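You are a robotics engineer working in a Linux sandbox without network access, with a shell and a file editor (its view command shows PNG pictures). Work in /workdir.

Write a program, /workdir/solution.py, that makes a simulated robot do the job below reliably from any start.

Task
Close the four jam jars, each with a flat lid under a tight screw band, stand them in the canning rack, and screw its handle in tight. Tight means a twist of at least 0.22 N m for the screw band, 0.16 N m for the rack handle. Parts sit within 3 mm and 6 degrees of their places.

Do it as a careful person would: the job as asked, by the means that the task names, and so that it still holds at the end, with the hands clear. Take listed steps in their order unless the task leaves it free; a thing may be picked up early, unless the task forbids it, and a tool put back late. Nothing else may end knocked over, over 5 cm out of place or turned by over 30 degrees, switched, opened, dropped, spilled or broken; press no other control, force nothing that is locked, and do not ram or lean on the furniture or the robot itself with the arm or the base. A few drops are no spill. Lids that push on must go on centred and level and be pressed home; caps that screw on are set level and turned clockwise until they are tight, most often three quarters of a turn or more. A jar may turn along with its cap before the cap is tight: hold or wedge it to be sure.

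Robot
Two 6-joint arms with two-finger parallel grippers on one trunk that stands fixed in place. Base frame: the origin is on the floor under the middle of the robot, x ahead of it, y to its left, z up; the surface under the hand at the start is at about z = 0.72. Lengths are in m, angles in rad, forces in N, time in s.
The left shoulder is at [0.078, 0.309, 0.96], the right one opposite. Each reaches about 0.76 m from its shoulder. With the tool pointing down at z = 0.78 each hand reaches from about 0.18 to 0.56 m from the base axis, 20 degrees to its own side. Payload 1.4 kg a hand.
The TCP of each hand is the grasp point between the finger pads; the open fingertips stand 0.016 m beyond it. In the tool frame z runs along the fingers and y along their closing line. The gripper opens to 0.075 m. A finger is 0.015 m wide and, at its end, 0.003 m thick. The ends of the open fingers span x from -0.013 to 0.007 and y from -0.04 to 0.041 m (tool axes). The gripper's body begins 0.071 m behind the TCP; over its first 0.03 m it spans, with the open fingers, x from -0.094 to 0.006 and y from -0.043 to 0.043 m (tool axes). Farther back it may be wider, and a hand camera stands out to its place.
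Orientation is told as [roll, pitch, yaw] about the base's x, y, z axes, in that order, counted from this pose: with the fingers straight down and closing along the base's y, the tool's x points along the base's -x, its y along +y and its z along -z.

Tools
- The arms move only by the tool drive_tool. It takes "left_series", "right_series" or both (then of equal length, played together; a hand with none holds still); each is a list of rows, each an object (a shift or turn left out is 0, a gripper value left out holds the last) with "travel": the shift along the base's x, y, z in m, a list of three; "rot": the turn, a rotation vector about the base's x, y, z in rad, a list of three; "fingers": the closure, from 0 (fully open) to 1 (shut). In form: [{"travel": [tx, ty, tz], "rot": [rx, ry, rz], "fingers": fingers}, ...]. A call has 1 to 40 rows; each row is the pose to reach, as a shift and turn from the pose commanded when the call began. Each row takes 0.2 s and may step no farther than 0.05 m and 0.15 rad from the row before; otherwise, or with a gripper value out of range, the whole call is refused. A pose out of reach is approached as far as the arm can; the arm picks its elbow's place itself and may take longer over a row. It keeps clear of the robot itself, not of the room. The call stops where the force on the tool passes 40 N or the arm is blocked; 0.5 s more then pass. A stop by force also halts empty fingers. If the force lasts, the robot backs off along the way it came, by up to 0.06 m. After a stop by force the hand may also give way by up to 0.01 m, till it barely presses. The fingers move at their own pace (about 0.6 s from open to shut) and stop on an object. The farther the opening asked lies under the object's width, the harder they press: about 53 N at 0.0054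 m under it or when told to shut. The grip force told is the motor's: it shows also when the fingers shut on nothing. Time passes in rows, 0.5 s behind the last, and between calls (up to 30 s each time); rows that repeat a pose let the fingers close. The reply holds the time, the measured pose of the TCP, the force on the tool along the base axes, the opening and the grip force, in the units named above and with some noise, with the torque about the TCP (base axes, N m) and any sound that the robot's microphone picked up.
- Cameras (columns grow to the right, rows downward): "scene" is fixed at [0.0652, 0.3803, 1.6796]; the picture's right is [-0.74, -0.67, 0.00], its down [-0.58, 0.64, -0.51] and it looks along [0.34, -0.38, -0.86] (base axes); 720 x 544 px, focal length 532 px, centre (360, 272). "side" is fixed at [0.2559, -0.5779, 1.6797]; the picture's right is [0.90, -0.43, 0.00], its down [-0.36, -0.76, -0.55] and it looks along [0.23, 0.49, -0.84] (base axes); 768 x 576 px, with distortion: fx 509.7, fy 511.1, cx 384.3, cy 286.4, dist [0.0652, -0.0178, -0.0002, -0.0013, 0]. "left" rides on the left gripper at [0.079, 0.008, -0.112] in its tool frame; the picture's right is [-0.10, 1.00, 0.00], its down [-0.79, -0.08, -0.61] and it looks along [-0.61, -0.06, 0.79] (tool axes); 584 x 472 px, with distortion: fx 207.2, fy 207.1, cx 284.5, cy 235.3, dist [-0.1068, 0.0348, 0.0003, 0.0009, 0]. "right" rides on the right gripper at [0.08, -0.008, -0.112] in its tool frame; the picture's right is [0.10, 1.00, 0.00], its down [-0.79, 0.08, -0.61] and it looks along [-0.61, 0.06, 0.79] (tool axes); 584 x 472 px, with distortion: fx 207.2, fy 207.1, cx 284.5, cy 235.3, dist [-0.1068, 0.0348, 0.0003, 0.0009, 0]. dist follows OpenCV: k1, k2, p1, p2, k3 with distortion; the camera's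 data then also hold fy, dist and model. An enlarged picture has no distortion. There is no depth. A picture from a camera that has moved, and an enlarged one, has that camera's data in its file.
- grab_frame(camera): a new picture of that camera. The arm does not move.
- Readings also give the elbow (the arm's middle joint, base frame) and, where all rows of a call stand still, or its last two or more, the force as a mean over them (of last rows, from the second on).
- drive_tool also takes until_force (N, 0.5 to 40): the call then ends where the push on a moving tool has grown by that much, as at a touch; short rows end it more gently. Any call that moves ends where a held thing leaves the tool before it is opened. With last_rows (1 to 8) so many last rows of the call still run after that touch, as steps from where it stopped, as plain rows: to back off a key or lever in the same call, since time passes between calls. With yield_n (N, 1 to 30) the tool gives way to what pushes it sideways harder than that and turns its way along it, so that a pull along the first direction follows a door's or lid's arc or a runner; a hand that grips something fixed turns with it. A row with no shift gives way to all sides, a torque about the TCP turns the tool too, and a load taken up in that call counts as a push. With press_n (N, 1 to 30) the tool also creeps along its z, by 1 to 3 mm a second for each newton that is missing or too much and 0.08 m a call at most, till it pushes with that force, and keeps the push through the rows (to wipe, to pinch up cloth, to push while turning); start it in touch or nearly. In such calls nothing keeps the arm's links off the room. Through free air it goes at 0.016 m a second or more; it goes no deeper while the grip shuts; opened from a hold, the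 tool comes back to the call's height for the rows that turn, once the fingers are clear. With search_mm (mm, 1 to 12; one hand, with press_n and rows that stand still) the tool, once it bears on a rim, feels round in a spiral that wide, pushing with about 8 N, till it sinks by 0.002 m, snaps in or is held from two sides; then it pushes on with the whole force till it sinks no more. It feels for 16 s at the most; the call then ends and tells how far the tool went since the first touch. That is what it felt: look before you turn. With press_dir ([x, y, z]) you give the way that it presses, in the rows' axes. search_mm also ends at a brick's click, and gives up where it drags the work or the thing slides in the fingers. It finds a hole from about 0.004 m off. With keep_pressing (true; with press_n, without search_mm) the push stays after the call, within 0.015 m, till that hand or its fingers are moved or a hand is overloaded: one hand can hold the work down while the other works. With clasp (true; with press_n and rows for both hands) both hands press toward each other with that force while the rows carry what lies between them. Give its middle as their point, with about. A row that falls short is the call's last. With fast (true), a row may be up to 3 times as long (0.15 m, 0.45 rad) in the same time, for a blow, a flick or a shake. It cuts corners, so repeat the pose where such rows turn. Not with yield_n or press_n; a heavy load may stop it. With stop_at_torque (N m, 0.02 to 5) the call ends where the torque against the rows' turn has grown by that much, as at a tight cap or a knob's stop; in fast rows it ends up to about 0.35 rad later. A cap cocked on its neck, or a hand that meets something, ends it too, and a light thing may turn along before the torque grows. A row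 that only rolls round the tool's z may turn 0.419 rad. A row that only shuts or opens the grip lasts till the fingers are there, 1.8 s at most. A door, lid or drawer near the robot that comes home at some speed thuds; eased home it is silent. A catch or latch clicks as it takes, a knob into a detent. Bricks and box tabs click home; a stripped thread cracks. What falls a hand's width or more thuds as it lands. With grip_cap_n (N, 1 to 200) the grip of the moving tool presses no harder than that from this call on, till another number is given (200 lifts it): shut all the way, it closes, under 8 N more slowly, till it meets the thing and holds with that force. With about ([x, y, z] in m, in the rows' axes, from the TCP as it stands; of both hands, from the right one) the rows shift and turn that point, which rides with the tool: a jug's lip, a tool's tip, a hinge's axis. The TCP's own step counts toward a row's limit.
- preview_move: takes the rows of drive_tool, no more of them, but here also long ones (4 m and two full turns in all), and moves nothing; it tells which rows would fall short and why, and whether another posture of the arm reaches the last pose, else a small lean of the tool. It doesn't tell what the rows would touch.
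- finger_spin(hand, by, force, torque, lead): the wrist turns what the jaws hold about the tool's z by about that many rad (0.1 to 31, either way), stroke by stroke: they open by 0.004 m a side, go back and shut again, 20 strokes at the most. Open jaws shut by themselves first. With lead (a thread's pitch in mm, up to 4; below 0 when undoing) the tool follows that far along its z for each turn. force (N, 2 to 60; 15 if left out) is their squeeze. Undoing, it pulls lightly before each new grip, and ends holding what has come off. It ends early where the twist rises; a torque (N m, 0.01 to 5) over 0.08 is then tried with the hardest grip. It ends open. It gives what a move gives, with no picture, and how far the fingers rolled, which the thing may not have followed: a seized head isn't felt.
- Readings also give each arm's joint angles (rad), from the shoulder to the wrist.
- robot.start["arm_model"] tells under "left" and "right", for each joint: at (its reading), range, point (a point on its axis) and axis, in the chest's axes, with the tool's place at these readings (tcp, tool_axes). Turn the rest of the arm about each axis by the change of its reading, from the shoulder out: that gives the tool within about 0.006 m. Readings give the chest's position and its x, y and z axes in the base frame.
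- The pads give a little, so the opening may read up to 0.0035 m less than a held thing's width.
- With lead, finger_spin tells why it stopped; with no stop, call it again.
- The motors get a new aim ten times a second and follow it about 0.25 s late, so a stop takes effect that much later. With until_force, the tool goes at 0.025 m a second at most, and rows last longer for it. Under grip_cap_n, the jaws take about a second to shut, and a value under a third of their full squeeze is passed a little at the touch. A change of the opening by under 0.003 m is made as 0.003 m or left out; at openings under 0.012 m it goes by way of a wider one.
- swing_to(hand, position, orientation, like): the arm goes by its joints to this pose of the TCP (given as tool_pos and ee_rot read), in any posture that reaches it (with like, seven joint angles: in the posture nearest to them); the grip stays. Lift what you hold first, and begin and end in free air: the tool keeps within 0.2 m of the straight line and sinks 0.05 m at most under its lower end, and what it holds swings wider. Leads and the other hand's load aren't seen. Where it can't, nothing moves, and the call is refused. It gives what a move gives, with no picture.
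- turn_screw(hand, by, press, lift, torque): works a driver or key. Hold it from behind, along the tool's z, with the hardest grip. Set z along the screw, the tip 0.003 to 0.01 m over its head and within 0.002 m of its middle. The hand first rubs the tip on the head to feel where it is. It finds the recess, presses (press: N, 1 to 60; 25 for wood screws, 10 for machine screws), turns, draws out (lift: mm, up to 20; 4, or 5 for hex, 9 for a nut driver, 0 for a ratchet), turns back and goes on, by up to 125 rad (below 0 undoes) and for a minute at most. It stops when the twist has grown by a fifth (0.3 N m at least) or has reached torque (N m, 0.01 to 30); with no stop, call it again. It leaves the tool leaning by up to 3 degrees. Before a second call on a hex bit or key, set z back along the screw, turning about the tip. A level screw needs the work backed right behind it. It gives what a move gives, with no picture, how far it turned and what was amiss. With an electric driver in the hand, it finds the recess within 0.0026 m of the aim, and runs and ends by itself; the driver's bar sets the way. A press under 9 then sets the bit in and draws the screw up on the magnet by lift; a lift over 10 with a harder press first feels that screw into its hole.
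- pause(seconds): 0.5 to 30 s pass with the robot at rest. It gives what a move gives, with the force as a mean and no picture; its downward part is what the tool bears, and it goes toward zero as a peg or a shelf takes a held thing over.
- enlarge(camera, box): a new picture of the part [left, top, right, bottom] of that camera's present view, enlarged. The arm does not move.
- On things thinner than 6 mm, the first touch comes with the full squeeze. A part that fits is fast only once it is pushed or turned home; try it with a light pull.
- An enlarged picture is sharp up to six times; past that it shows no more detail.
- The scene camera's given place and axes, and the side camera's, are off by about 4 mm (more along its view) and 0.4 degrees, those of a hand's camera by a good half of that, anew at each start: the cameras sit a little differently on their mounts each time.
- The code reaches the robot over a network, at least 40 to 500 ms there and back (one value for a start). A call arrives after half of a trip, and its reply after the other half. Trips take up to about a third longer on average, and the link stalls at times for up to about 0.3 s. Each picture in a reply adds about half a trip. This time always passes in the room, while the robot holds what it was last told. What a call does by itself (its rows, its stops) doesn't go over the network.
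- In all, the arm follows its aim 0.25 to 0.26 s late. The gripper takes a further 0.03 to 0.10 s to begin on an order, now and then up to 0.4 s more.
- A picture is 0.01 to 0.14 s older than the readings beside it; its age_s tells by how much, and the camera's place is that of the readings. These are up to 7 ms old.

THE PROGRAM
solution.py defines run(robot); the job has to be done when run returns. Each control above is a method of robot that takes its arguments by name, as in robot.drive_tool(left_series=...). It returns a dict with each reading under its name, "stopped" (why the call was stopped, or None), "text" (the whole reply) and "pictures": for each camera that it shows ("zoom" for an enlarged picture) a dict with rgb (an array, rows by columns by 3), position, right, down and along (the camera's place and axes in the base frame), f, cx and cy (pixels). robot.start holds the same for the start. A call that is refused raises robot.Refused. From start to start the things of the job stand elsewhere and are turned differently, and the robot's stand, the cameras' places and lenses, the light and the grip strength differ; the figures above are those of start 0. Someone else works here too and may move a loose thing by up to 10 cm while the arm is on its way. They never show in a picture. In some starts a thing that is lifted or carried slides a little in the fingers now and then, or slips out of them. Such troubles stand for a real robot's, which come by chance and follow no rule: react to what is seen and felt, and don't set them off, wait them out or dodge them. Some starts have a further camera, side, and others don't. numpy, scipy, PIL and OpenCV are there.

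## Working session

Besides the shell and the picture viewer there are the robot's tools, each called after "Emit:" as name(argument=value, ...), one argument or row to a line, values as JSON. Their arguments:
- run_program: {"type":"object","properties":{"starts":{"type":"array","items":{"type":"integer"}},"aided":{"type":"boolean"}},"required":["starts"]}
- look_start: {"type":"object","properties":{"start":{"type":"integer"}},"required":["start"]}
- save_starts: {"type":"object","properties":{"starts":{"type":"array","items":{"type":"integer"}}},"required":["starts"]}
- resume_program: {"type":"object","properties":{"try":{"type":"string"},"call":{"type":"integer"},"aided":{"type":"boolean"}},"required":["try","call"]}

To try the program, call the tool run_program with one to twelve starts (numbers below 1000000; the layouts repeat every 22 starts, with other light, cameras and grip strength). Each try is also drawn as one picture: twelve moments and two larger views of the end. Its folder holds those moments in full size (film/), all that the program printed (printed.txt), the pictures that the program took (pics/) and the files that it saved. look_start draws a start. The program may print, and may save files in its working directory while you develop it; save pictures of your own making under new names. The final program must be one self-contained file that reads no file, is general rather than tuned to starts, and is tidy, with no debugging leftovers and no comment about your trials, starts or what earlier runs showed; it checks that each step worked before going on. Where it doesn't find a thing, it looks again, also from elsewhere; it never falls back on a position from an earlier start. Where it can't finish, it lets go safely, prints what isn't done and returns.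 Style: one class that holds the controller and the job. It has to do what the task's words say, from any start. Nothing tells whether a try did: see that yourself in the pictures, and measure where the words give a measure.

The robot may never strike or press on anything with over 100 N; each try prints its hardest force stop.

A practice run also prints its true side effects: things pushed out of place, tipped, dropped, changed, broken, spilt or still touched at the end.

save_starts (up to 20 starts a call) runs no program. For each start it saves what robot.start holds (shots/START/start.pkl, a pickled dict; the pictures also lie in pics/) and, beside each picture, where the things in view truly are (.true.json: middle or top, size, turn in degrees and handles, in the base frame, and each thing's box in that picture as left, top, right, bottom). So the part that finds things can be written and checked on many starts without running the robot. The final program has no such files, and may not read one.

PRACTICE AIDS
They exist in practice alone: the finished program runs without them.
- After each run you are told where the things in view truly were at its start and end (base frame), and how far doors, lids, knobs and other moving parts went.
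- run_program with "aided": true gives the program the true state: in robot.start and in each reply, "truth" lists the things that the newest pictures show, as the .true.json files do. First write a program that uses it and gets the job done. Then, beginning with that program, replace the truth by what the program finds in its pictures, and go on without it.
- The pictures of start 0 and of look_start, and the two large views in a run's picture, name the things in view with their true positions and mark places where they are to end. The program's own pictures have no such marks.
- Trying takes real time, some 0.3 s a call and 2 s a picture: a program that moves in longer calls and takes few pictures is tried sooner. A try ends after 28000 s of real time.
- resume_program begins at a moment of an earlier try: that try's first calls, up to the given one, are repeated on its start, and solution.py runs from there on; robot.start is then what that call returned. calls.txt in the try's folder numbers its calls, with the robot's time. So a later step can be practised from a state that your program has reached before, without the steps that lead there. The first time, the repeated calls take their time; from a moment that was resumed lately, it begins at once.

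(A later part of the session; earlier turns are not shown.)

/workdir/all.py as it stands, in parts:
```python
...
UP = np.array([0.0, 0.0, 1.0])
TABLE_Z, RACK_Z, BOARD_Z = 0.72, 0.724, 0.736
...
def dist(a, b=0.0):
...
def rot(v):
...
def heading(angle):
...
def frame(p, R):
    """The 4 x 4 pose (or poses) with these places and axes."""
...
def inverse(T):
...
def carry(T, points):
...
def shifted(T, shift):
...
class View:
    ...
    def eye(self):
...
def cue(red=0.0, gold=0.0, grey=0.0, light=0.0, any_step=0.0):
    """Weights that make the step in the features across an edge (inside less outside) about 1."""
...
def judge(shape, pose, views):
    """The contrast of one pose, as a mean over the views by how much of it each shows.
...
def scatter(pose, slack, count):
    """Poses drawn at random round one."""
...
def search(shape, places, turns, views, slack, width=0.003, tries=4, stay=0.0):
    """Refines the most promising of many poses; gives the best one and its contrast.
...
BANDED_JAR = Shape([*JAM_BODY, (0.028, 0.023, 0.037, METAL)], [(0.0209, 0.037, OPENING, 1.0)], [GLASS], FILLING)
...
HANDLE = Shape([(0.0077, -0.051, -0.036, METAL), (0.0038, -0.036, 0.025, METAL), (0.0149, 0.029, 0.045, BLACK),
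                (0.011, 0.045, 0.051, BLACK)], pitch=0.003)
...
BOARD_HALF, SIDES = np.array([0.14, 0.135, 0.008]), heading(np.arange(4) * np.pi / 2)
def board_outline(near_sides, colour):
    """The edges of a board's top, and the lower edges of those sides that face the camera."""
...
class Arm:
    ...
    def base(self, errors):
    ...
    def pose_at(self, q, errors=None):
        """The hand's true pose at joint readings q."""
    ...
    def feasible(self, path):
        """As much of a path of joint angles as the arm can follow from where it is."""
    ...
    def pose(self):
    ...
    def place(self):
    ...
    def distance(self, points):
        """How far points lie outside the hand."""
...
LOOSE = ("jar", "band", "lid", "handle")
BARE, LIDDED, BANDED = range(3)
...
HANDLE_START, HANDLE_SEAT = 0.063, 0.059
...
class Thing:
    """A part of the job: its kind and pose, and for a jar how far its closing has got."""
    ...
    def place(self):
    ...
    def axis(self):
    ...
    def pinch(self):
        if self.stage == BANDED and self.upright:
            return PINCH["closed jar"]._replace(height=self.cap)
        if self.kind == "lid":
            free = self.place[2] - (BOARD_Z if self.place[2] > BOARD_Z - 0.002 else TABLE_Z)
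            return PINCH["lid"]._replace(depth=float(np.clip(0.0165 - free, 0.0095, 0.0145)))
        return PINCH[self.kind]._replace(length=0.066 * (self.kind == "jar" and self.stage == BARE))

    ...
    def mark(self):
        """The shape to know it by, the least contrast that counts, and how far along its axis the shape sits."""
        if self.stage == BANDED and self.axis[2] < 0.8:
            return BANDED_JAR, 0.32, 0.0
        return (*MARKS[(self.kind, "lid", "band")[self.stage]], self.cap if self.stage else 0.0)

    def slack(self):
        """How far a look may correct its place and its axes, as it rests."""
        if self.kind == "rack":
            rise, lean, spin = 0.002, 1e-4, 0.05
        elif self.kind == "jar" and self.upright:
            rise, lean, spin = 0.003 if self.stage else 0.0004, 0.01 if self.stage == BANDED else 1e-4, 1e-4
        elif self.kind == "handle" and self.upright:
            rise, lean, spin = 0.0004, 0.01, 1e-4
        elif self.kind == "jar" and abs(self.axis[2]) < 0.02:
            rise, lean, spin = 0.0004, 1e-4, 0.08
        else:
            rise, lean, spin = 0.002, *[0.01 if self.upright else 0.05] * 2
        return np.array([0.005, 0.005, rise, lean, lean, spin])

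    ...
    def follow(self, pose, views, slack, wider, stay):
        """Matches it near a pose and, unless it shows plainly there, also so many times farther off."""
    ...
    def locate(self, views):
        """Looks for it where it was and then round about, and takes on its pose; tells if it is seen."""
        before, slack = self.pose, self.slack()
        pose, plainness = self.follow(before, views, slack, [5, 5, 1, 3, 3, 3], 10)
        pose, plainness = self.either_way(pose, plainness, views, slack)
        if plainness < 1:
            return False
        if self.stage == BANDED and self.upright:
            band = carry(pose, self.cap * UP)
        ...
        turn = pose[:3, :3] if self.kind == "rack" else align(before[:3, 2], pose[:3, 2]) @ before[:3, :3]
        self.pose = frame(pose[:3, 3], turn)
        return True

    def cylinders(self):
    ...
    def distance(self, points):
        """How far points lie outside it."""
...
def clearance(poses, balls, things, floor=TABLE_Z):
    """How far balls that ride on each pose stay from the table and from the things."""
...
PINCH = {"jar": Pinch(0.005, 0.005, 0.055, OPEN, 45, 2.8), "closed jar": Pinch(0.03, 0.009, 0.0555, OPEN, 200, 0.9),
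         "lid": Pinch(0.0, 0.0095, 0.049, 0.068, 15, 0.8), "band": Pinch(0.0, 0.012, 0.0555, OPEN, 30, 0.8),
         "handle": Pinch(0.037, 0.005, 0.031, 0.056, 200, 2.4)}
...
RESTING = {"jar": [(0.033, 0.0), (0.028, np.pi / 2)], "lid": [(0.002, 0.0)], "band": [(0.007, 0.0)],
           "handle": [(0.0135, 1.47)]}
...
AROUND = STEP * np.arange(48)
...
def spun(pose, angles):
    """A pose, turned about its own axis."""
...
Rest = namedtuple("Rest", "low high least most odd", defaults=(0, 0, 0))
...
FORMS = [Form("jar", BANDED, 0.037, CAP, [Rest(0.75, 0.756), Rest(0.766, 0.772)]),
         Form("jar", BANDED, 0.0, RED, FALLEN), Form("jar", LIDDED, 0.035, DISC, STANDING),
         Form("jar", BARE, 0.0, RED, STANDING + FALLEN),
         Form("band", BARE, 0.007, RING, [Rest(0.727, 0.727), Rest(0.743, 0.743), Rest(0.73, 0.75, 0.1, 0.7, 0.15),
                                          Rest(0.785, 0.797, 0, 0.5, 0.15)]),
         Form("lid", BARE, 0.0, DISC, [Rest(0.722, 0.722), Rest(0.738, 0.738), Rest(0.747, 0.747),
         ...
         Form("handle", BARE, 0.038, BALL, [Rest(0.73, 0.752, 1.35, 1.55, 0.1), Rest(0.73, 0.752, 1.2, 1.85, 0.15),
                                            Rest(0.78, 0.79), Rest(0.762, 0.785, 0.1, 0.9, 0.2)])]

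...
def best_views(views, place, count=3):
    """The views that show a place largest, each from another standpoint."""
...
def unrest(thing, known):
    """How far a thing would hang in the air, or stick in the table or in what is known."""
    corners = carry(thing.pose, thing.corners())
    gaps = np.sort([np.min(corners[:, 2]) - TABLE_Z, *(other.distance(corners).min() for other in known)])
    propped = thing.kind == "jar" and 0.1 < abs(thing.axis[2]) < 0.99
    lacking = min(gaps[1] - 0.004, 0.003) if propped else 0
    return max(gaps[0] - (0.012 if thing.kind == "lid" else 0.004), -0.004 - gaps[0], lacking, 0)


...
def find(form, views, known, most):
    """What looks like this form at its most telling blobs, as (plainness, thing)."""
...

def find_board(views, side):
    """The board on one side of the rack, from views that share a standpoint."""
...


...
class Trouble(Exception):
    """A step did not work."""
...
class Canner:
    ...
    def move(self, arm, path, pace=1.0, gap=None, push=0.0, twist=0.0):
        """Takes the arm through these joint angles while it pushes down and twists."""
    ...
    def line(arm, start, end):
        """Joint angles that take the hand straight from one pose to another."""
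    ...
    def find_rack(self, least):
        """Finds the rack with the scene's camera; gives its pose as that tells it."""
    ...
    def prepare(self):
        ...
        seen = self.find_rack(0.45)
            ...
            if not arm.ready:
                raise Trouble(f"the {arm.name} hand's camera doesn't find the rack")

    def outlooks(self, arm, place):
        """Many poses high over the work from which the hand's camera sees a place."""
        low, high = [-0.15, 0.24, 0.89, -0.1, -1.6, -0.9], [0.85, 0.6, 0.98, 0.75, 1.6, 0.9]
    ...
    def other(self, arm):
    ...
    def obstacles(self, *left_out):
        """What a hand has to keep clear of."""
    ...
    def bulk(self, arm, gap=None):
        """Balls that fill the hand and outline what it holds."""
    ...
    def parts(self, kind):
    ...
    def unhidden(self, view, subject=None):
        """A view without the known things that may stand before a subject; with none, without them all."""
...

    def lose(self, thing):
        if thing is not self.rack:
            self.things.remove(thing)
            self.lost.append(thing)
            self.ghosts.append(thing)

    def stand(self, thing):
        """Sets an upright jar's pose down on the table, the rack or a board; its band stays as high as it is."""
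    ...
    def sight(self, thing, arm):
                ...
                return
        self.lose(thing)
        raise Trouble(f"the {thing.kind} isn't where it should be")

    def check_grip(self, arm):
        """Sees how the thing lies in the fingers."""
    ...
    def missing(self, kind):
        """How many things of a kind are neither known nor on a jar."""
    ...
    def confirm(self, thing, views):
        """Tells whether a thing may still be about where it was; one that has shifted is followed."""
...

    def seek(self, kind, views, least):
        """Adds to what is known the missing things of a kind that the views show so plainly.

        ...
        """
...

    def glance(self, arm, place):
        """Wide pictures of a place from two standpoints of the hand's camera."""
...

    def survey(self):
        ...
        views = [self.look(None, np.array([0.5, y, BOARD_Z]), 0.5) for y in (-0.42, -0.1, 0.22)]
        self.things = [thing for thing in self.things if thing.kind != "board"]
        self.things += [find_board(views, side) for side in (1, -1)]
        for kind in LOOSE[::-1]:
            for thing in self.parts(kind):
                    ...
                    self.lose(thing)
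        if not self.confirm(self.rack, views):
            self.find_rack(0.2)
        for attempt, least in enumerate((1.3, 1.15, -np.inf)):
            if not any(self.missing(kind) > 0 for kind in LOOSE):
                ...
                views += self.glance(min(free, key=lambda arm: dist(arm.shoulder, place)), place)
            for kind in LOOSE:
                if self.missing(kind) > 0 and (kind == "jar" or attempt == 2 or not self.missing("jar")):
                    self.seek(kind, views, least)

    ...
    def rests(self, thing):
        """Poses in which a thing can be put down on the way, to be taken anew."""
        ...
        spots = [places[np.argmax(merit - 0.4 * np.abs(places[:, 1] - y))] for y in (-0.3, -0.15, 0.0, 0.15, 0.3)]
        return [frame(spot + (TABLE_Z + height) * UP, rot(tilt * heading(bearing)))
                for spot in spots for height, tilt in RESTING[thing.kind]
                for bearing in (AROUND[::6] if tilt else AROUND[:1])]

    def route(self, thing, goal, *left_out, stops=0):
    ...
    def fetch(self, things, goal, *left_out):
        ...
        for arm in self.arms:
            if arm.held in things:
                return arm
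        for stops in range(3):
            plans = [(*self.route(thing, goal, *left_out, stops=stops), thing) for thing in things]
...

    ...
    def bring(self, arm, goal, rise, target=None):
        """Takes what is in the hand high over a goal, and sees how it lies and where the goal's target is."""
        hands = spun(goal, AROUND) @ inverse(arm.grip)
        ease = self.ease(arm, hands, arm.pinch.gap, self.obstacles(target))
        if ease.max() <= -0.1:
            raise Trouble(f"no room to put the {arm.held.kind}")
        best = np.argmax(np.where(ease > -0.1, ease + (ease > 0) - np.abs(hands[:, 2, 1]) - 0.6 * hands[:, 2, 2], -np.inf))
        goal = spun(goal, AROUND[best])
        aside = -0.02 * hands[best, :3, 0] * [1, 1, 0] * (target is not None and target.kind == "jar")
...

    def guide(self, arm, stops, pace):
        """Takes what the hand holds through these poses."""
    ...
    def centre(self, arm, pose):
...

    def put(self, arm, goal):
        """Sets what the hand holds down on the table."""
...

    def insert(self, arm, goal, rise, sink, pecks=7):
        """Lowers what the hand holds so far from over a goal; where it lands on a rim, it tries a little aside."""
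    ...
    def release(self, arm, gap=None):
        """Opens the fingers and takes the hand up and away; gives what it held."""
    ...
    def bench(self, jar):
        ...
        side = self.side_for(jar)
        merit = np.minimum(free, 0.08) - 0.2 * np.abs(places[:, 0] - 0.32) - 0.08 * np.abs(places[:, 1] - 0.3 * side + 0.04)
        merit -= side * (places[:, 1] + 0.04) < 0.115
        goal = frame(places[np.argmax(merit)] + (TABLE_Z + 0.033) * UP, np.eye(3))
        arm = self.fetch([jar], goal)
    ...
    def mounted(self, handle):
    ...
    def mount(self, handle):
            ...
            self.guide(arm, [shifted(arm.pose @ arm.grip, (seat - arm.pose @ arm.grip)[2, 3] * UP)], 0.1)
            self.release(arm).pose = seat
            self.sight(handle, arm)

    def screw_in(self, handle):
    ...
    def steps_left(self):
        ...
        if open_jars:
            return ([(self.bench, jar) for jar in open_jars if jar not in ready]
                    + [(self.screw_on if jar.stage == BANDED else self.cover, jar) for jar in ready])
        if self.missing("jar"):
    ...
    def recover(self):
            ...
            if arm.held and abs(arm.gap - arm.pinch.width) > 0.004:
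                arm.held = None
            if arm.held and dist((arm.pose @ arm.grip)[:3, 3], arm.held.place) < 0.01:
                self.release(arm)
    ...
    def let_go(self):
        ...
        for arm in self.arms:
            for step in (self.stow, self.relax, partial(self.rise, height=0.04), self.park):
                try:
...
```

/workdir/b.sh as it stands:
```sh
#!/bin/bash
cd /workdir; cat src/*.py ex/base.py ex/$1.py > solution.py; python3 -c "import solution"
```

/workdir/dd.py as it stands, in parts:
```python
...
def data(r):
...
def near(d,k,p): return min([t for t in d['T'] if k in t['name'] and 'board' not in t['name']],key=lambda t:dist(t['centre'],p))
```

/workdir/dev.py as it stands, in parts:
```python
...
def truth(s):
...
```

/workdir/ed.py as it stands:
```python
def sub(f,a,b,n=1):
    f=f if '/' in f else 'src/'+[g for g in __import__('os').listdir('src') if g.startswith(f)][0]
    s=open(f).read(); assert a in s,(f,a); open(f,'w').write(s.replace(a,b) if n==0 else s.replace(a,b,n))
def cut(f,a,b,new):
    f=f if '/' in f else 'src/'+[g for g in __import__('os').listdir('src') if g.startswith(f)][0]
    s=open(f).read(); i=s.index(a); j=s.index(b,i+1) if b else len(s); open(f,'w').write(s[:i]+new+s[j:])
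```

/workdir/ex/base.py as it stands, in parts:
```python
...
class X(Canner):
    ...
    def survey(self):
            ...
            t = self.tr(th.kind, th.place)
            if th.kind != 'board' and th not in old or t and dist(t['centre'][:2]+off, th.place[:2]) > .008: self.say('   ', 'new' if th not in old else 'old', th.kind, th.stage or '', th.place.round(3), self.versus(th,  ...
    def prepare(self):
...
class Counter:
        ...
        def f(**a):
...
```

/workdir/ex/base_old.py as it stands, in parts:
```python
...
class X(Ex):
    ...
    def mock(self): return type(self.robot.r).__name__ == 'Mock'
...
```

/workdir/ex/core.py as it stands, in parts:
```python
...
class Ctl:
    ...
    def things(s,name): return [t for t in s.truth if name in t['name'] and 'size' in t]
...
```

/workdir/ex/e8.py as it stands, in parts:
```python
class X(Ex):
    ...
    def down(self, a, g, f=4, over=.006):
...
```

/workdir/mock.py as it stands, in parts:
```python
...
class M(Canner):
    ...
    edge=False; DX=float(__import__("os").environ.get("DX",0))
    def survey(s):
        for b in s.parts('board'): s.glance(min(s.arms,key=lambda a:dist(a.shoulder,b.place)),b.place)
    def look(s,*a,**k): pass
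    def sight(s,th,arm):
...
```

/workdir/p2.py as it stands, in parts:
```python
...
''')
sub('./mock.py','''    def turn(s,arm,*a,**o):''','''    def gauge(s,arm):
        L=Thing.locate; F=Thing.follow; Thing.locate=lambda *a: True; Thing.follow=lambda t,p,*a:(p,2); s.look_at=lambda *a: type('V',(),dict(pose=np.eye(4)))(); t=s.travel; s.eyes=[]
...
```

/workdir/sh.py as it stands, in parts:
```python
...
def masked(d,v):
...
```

View /workdir/v/a.png

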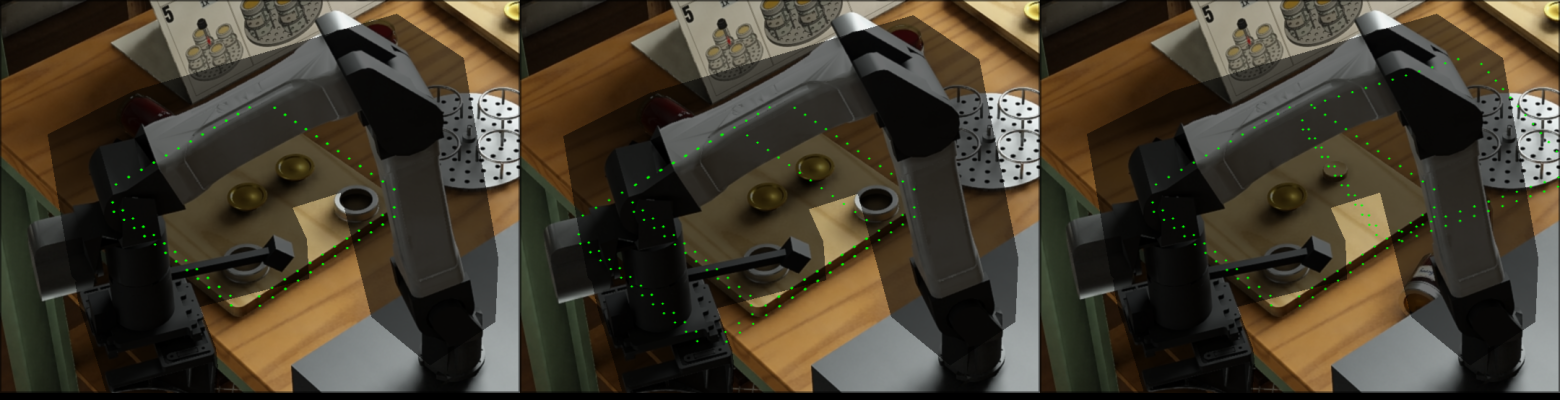

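```bash
cd /workdir; export OMP_NUM_THREADS=1; python3 - <<'E'
import dev,numpy as np
O=[]
for n in range(40):
    T=dev.truth(n); r=[t for t in T if 'canning' in t['name']][0]
    O+=[np.r_[np.subtract(t['centre'],r['centre'])[:2],t['centre'][0],(t['yaw']+45)%90-45] for t in T if 'board' in t['name']]
O=np.array(O)
for s in(1,-1): o=O[O[:,1]*s>0]; print(o.min(0).round(2),o.max(0).round(2))
from ed import *
cut('e_z','def find_board',None,'''def find_board(known, views):
    """A board's pose: the known one, unless another in its neighbourhood fits the views clearly better."""
    slack, guess = [0.03, 0.03, 1e-4, 1e-4, 1e-4, 0.2], frame(known[:3, 3], np.eye(3))
    top = board_outline(SIDES[:0], cue(grey=1.8, light=0.8))
    rough, _ = search(top, *scatter(guess, [0.11, 0.11, 0, 0, 0, 0.7], 3000), views, slack, 0.012, 6)
    options = []
    for view in best_views(views, rough[:3, 3]):
        outline = board_outline(SIDES[SIDES @ carry(inverse(rough), view.eye) > 0.2], cue(0, 0, 0.6, 0.3, 1.2))
        options += [search(outline, *scatter(rough, [0.02, 0.02, 0, 0, 0, 0.02], 600), [view], slack, 0.002),
                    (known, judge(outline, known, [view]) + 0.15)]
    return max(options, key=itemgetter(1), default=[known])[0]
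''')
E
./b.sh go; cat > t71.py <<'E'
from sh import *
import dev,time
for r in sorted(glob.glob('runs/02[89]_*'))[int(sys.argv[1])::2]:
    n=int(r.split('start')[1]); d=data(r[5:])[0]; V=[view(v) for v in d['views']][:7]; R=[P for k,_,P in d['others'] if k=='rack'][0]; s=''; t0=time.time()
    TB=[t for t in d['T']+dev.truth(n%22) if 'board' in t['name']]; off=(R[:3,3]-near(d,'canning',R[:3,3])['centre'])[:2]
    for side,(k,_,P0) in zip((1,-1),[o for o in d['others'] if o[0]=='board']):
        P=find_board(frame([.535,R[1,3]+.285*side,.728],np.eye(3)),V); t=min(TB,key=lambda t:dist(t['centre'][:2],P[:2,3]))
        e=lambda P:'%.0f,%.1f'%(1e3*dist(P[:2,3]-off,t['centre'][:2]),(np.degrees(np.arctan2(P[1,0],P[0,0]))-t['yaw']+45)%90-45)
        s+=' | %s (%s)'%(e(P),e(P0))
    print(n,'%ds'%(time.time()-t0),s,end=' || ')
E
(python3 t71.py 0 > m1.txt & python3 t71.py 1 > m2.txt; wait); cat m1.txt m2.txt
```

```text
[-0.03  0.27  0.51 -7.  ] [ 0.13  0.32  0.57 10.  ]
[ -0.07  -0.33   0.5  -18.  ] [ 0.14 -0.26  0.57  7.  ]
100 1s  | 2,-0.2 (1,-0.4) | 2,-0.2 (2,-0.2) || 102 0s  | 3,0.8 (3,0.8) | 1,0.6 (2,0.4) || 88 1s  | 0,-0.6 (1,-0.5) | 1,-0.3 (1,-0.2) || 90 0s  | 0,0.4 (1,0.5) | 2,0.3 (2,0.3) || 93 1s  | 1,-0.3 (1,-0.4) | 1,0.1 (1,0.1) || 96 1s  | 1,0.2 (1,-0.1) | 1,0.0 (1,0.1) || 113 0s  | 1,0.5 (1,0.5) | 2,0.3 (2,0.3) || 116 0s  | 5,-0.5 (3,-0.5) | 4,-1.0 (4,-0.9) || 121 1s  | 1,0.1 (0,0.3) | 2,0.8 (2,0.8) || 125 1s  | 2,0.6 (1,0.5) | 2,0.3 (2,0.3) || 127 0s  | 1,0.5 (0,0.6) | 2,0.2 (1,0.1) || 130 1s  | 1,0.1 (1,0.1) | 1,0.5 (1,0.5) || 101 1s  | 2,0.9 (4,0.8) | 3,0.5 (2,0.5) || 105 0s  | 1,0.7 (1,0.7) | 2,0.3 (1,0.1) || 89 0s  | 2,-0.3 (1,-0.3) | 4,-0.3 (77,0.1) || 92 0s  | 1,-0.1 (1,-0.1) | 2,-0.2 (2,-0.2) || 95 0s  | 1,0.2 (1,0.1) | 2,0.3 (1,0.2) || 97 0s  | 4,-0.6 (3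,-0.6) | 3,-0.3 (1,-0.3) || 114 0s  | 2,-0.4 (9,-0.2) | 1,-0.5 (2,-0.5) || 120 0s  | 1,0.0 (0,0.1) | 2,0.1 (1,0.1) || 122 1s  | 2,-0.1 (1,-0.1) | 1,-0.0 (1,-0.1) || 126 0s  | 1,0.0 (0,-0.1) | 1,0.2 (1,0.2) || 129 0s  | 0,-0.4 (0,-0.4) | 1,0.2 (0,0.1) || 131 1s  | 2,-0.1 (1,-0.1) | 1,0.4 (1,0.3) || 
```

```bash
cd /workdir; export OMP_NUM_THREADS=1; cat > t72.py <<'E'
from sh import *
for r,cs in [('113',(677,745,766,804)),('116',(529,839,871,920)),('129',(584,765,802,834)),('122',(992,1023,1130)),('125',(958,995,1025)),('121',(778,864)),('120',(892,)),('130',(898,)),('131',(948,))]:
  s=''
  for d in data('029_start'+r):
    if d['tag']=='survey' and d['end'] in cs:
        R=[P for k,_,P in d['others'] if k=='rack'][0]; d['found']=shifted(R,HANDLE_START*UP); d['kind']='handle'; d['others']=[o for o in d['others'] if o[0] not in('handle','pedestal')]
        V=best_views([masked(d,v) for v in d['views']],d['found'][:3,3]); th=Thing('handle',d['found'])
        P,p=th.follow(th.pose,V,np.array([.005,.005,.002,.01,.01,1e-4]),[1,1,1,1,1,1],10); H=[t for t in d['T'] if 'handle' in t['name']]
        s+=' %d:%.2f(v%d %s)'%(d['end'],p*.3,len(V),'ON' if H and dist(H[0]['centre'],th.place)<.02 else 'off' if H else '?')
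  print(r,s)
E
python3 t72.py
```

```text
113  677:0.08(v1 off) 745:0.05(v3 off) 766:0.10(v1 off) 804:0.07(v3 off)
116  529:0.09(v1 off) 839:0.48(v3 ON) 871:0.43(v3 ON) 920:0.46(v2 ON)
129  584:0.06(v1 off) 765:0.59(v3 ON) 802:0.57(v3 ON) 834:0.56(v3 ON)
122  992:0.50(v3 ON) 1023:0.55(v2 ON) 1130:0.49(v2 ON)
125  958:0.64(v3 ON) 995:0.59(v3 ON) 1025:0.58(v3 ON)
121  778:0.43(v1 ON) 864:0.43(v1 ON)
120  892:0.74(v1 ON)
130  898:0.50(v1 ON)
131  948:0.55(v1 ON)
```

```bash
cd /workdir; grep -n "find_board\|MARGIN\|0.35 \* pose\|@ \[1, -3\]" src/*.py
```

```text
src/b_see.py:170:        red = np.clip((view.read(view.features, pixels)[..., :2] - [0.3, 0.15]) / [0.3, 0.1], 0, 1) @ [1, -3]
src/e_world.py:103:        return other if other[1] > plainness + 0.03 + 0.35 * pose[2, 2] else (pose, plainness)
src/e_z_find.py:5:AREA, MARGIN, CELL = np.array([[0.25, -0.62], [0.8, 0.38]]), 0.08, 0.003
src/e_z_find.py:31:    x, y = np.meshgrid(*(np.arange(a - MARGIN, b + MARGIN, CELL) for a, b in AREA.T), indexing="ij")
src/e_z_find.py:113:def find_board(known, views):
src/h_see.py:145:        self.things += [find_board(views, side) for side in (1, -1)]
```

```bash
cd /workdir; export OMP_NUM_THREADS=1; python3 - <<'E'
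from ed import *
# things
sub('e_world','''            return BANDED_JAR, 0.32, 0.0
''','''            return BANDED_JAR, 0.32, 0.0
        if self.kind == "handle" and self.upright:
            return HANDLE, 0.22, 0.0
''')
sub('e_world','''"""Looks for it where it was and then round about, and takes on its pose; tells if it is seen."""''','''"""Looks for it where it was and round about, and takes on its pose; tells how plainly it shows, or 0."""''')
sub('e_world','''        if plainness < 1:
            return False
''','''        if plainness < 1:
            return 0.0
''')
sub('e_world','''        self.pose = frame(pose[:3, 3], turn)
        return True
''','''        self.pose = frame(pose[:3, 3], turn)
        return plainness
''')
sub('e_world','''        if self.kind == "lid":
            free =''','''        if self.kind == "handle" and not self.upright:
            return PINCH["handle"]._replace(gap=0.044)
        if self.kind == "lid":
            free =''')
sub('e_world','rise, lean, spin = 0.0004, 0.01, 1e-4','rise, lean, spin = 0.0007, 0.01, 1e-4')
# finding
sub('e_z',"[[0.25, -0.62], [0.8, 0.38]]","[[0.22, -0.62], [0.8, 0.38]]")
sub('e_z',"Rest(0.78, 0.79), Rest(0.762, 0.785, 0.1, 0.9, 0.2)","Rest(0.762, 0.785, 0.1, 0.9, 0.2)")
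cut('e_z','    propped = thing.kind','    return max(gaps[0]','''    flattest, most = {"jar": (0.1, 0.003), "handle": (0.4, 0.015)}.get(thing.kind, (1, 0))
    lacking = min(gaps[1] - 0.004, most) if flattest < abs(thing.axis[2]) < 0.99 else 0
''')
sub('e_z','"""How far a thing would hang in the air, or stick in the table or in what is known."""','"""How far a thing would hang in the air, lack something to lean on, or stick in the table or in what is known."""')
sub('g_cal','''                raise Trouble(f"the {arm.name} hand's camera doesn't find the rack")
''','''                raise Trouble(f"the {arm.name} hand's camera doesn't find the rack")
        beside = [(0.535, self.rack.place[1] + 0.285 * side, BOARD_Z - BOARD_HALF[2]) for side in (1, -1)]
        self.things += [Thing("board", frame(place, np.eye(3))) for place in beside]
''')
sub('h_see','''    def lose(self, thing):
        if thing is not self.rack:
            self.things.remove(thing)
            self.lost.append(thing)
            self.ghosts.append(thing)
''','''    def lose(self, thing, doubt=False):
        """Forgets where a thing is; with doubt, it may never have been there."""
        if thing in self.things and thing is not self.rack:
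            self.things.remove(thing)
            self.lost.append(thing)
            self.ghosts += [thing] * doubt
''')
sub('h_see','''        self.lose(thing)
        raise Trouble(f"the {thing.kind} isn't where it should be")''','''        self.lose(thing, doubt=True)
        raise Trouble(f"the {thing.kind} isn't where it should be")''')
sub('i_pick','''            self.lose(thing)
            raise Trouble(f"the fingers missed''','''            self.lose(thing, doubt=True)
            raise Trouble(f"the fingers missed''')
sub('j_job','''                            self.lose(thing)
''','''                            self.lose(thing, doubt=True)
''')
cut('h_see','    def seek(','    def glance(','''    def finds(self, kind, views):
        """What looks like a missing thing of a kind, as (merit, thing).

        A find counts for less where such a thing was wrongly taken to be, or as a jar that has shed a screwed band.
        """
        lost = [thing for thing in self.lost if thing.kind == kind]
        highest = max([BARE] + [thing.stage + 1 for thing in lost])
        closed = kind == "jar" and sum(thing.screwed > 0 for thing in lost) >= self.missing(kind)
        found = [item for form in FORMS if form.kind == kind and form.stage <= highest
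                 for item in find(form, [self.unhidden(view) for view in views], self.obstacles(),
                                  self.missing(kind) + 3)]
        if kind == "handle":
            handle = Thing(kind, shifted(self.rack.pose, HANDLE_START * UP))
            showing = best_views([self.unhidden(view, handle) for view in views], handle.place)
            found.append((1.3 * handle.locate(showing) if showing else 0, handle))
        return [(plainness - closed * (thing.stage < BANDED)
                 - 0.25 * sum(ghost.kind == kind and dist(thing.place, ghost.place) < 0.02 for ghost in self.ghosts),
                 thing) for plainness, thing in found if plainness > 1]

    def seek(self, kind, views, least):
        """Adds to what is known the missing things of a kind that the views show so plainly."""
        for merit, thing in sorted(self.finds(kind, views), key=lambda item: -item[0] - 0.3 * item[1].stage):
            apart = all(dist(thing.place, other.place) > 0.04 for other in self.parts(kind))
            if merit > least and apart and self.missing(kind) > 0:
                self.adopt(thing)

    def adopt(self, thing):
        """Takes a find for real; it is the nearest lost thing of its kind, and as far screwed as that was."""
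        lost = [old for old in self.lost if old.kind == thing.kind]
        self.things.append(thing)
        self.stand(thing)
        if thing.kind == "lid" and not lost and thing.upright and 0.744 < thing.place[2] < 0.75:
            self.things.append(Thing("pedestal", thing.pose))
        if lost:
            was = min(lost, key=lambda old: dist(old.place, thing.place) + 0.1 * abs(old.stage - thing.stage))
            self.lost.remove(was)
            if was.stage == thing.stage == BANDED or (thing.kind == "handle" and self.mounted(thing)):
                thing.screwed, thing.tight = was.screwed, was.tight
                thing.cap = was.cap if was.tight else thing.cap

''')
sub('h_see','''        self.things = [thing for thing in self.things if thing.kind != "board"]
        self.things += [find_board(views, side) for side in (1, -1)]
        for kind in LOOSE[::-1]:''','''        if not self.confirm(self.rack, views):
            self.find_rack(0.2)
        for kind in LOOSE[::-1]:''')
sub('h_see','''                    self.lose(thing)
        if not self.confirm(self.rack, views):
            self.find_rack(0.2)
''','''                    self.lose(thing)
''')
sub('h_see','''            for kind in LOOSE:
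                if self.missing(kind) > 0 and''','''            for board in self.parts("board"):
                board.pose = find_board(board.pose, views)
            for kind in LOOSE:
                if self.missing(kind) > 0 and''')
# picking
sub('i_pick','''        return [frame(spot + (TABLE_Z + height) * UP, rot(tilt * heading(bearing)))
                for spot in spots for height, tilt in RESTING[thing.kind]
                for bearing in (AROUND[::6] if tilt else AROUND[:1])]
''','''        others = [other for other in self.obstacles(thing) if other.kind in LOOSE]
        pedestals = [pedestal.pose for pedestal in self.parts("pedestal") if thing.kind == "lid"
                     and all(other.distance(pedestal.place) > 0.028 for other in others)]
        return pedestals + [frame(spot + (TABLE_Z + height) * UP, rot(tilt * heading(bearing)))
                            for spot in spots for height, tilt in RESTING[thing.kind]
                            for bearing in (AROUND[::6] if tilt else AROUND[:1])]

    def placings(self, arm, goal, *left_out):
        """The hand's poses that have what it holds at a goal, spun about its own axis, and how easy each is."""
        hands = spun(goal, AROUND) @ inverse(arm.grip)
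        return hands, self.ease(arm, hands, arm.pinch.gap, self.obstacles(*left_out))
''')
sub('i_pick','''            if arm.held in things:
                return arm
''','''            if arm.held in things:
                return arm if self.placings(arm, goal, *left_out)[1].max() > -0.1 else self.stow(arm)
''')
sub('i_pick','''        hands = spun(goal, AROUND) @ inverse(arm.grip)
        ease = self.ease(arm, hands, arm.pinch.gap, self.obstacles(target))
        if ease.max() <= -0.1:
            raise Trouble(f"no room to put the {arm.held.kind}")
        best = np.argmax(np.where(ease > -0.1, ease + (ease > 0) - np.abs(hands[:, 2, 1]) - 0.6 * hands[:, 2, 2], -np.inf))
''','''        hands, ease = self.placings(arm, goal, target)
        if ease.max() <= -0.1:
            raise Trouble(f"no room to put the {arm.held.kind}")
        merit = ease + (ease > 0) - np.abs(hands[:, 2, 1]) - 0.6 * hands[:, 2, 2]
        best = np.argmax(np.where(ease > -0.1, merit, -np.inf))
''')
cut('i_pick','    def put(','    def insert(','''    def put(self, arm, goal, short=0.0):
        """Sets what the hand holds down, or lets go of it so far over its place."""
        over = self.bring(arm, shifted(goal, short * UP), 0.004)
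        self.guide(arm, [shifted(over, 0.016 * UP), shifted(over, 0.004 * UP)], 0.2)
        if arm.held.kind == "lid":
            self.centre(arm, shifted(over, 0.002 * UP))
        self.guide(arm, [shifted(over, -0.001 * UP)], 0.1)
        thing = self.release(arm)
        thing.pose = frame(np.r_[thing.place[:2], goal[2, 3]], over[:3, :3])
        self.sight(thing, arm)

    def stow(self, arm):
        """Frees the hand of what it holds, in whichever way that can be put down."""
        if arm.held:
            plans = [(rest[2, 2] - 200 * short + 9 * min(self.placings(arm, shifted(rest, short * UP))[1].max(), 0.3),
                      rest, short) for rest in self.rests(arm.held) for short in (0.0, 0.007)]
            self.put(arm, *max(plans, key=first)[1:])

    def set_down(self, arm):
        """Lowers what the hand still holds as far as there is room, and lets go of it."""
        if arm.held:
            path = arm.feasible(self.line(arm, arm.pose, shifted(arm.pose, -0.3 * UP)))
            free = np.cumprod(clearance(arm.pose_at(path), self.bulk(arm), self.obstacles()) > 0) > 0
            self.move(arm, [arm.joints, *path[free]], 0.3)
            self.release(arm)

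''')
# job
sub('j_job','''        merit = np.minimum(free, 0.08) - 0.2 * np.abs(places[:, 0] - 0.32) - 0.08 * np.abs(places[:, 1] - 0.3 * side + 0.04)
        merit -= side * (places[:, 1] + 0.04) < 0.115
''','''        aside = side * (places[:, 1] + 0.04)
        merit = np.minimum(free, 0.08) - 0.2 * np.abs(places[:, 0] - 0.32) - 0.08 * np.abs(aside - 0.26) - (aside < 0.115)
''')
sub('j_job','''            self.release(arm).pose = seat
            self.sight(handle, arm)
''','''            self.release(arm).pose = seat
''')
sub('j_job','''            return ([(self.bench, jar) for jar in open_jars if jar not in ready]
''','''            held = [arm.held.kind for arm in self.arms if arm.held]
            return ([(self.cover, jar) for jar in ready if ("lid", "band", None)[jar.stage] in held]
                    + [(self.bench, jar) for jar in open_jars if jar not in ready]
''')
sub('j_job','''                arm.held = None
            if arm.held and dist''','''                arm.held.pose = arm.pose @ arm.grip
                self.lose(arm.held)
                arm.held = None
            if arm.held and dist''')
sub('j_job','for step in (self.stow, self.relax,','for step in (self.stow, self.set_down, self.relax,')
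sub('mock.py' if 0 else './mock.py','''    def survey(s):
        for b''','''    def survey(s):
        for l in s.parts('lid')*(not s.parts('pedestal')): s.things.append(Thing('pedestal',l.pose))
        for b''')
E
./b.sh go; (timeout 560 python3 mock.py 0 3 8 > m1.txt 2>&1 & timeout 560 python3 mock.py 4 12 17 > m2.txt 2>&1; wait); cat m1.txt m2.txt | cut -c1-250
```

```text
right gauge [(90, 34, 0.34), (172, 33, 0.32)] stroke 180 == mock 0 [] calls 436 clock 1222 cpu 9
right gauge [(88, 32, 0.27), (173, 33, 0.3)] stroke 180 == mock 3 [] calls 419 clock 1160 cpu 8
right gauge [(84, 41, 0.35), (107, 35, 0.35)] stroke 180 == mock 8 [] calls 421 clock 1167 cpu 7
left gauge [(-70, 32, 0.31), (-148, 34, 0.31)] stroke 180 == mock 4 [] calls 453 clock 1276 cpu 14
right gauge [(95, 33, 0.35), (142, 32, 0.31)] stroke 105 == mock 12 [] calls 434 clock 1236 cpu 10
right gauge [(108, 32, 0.32), (178, 33, 0.35)] stroke 112 == mock 17 [] calls 443 clock 1253 cpu 13
```

```bash
cd /workdir; sed -i 's/rest\[2, 2\] - 200 \* short/rest[2, 2] - 400 * short/' src/i_pick.py; python3 - <<'E'
from ed import *
sub('ex/base.py',"if th.kind != 'board' and th not in old or t and","if th.kind != 'pedestal' and th.kind != 'board' and th not in old and len(old) > 3 or th.kind not in ('board', 'pedestal') and t and")
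E
./b.sh go
```

```text
(no output)
```

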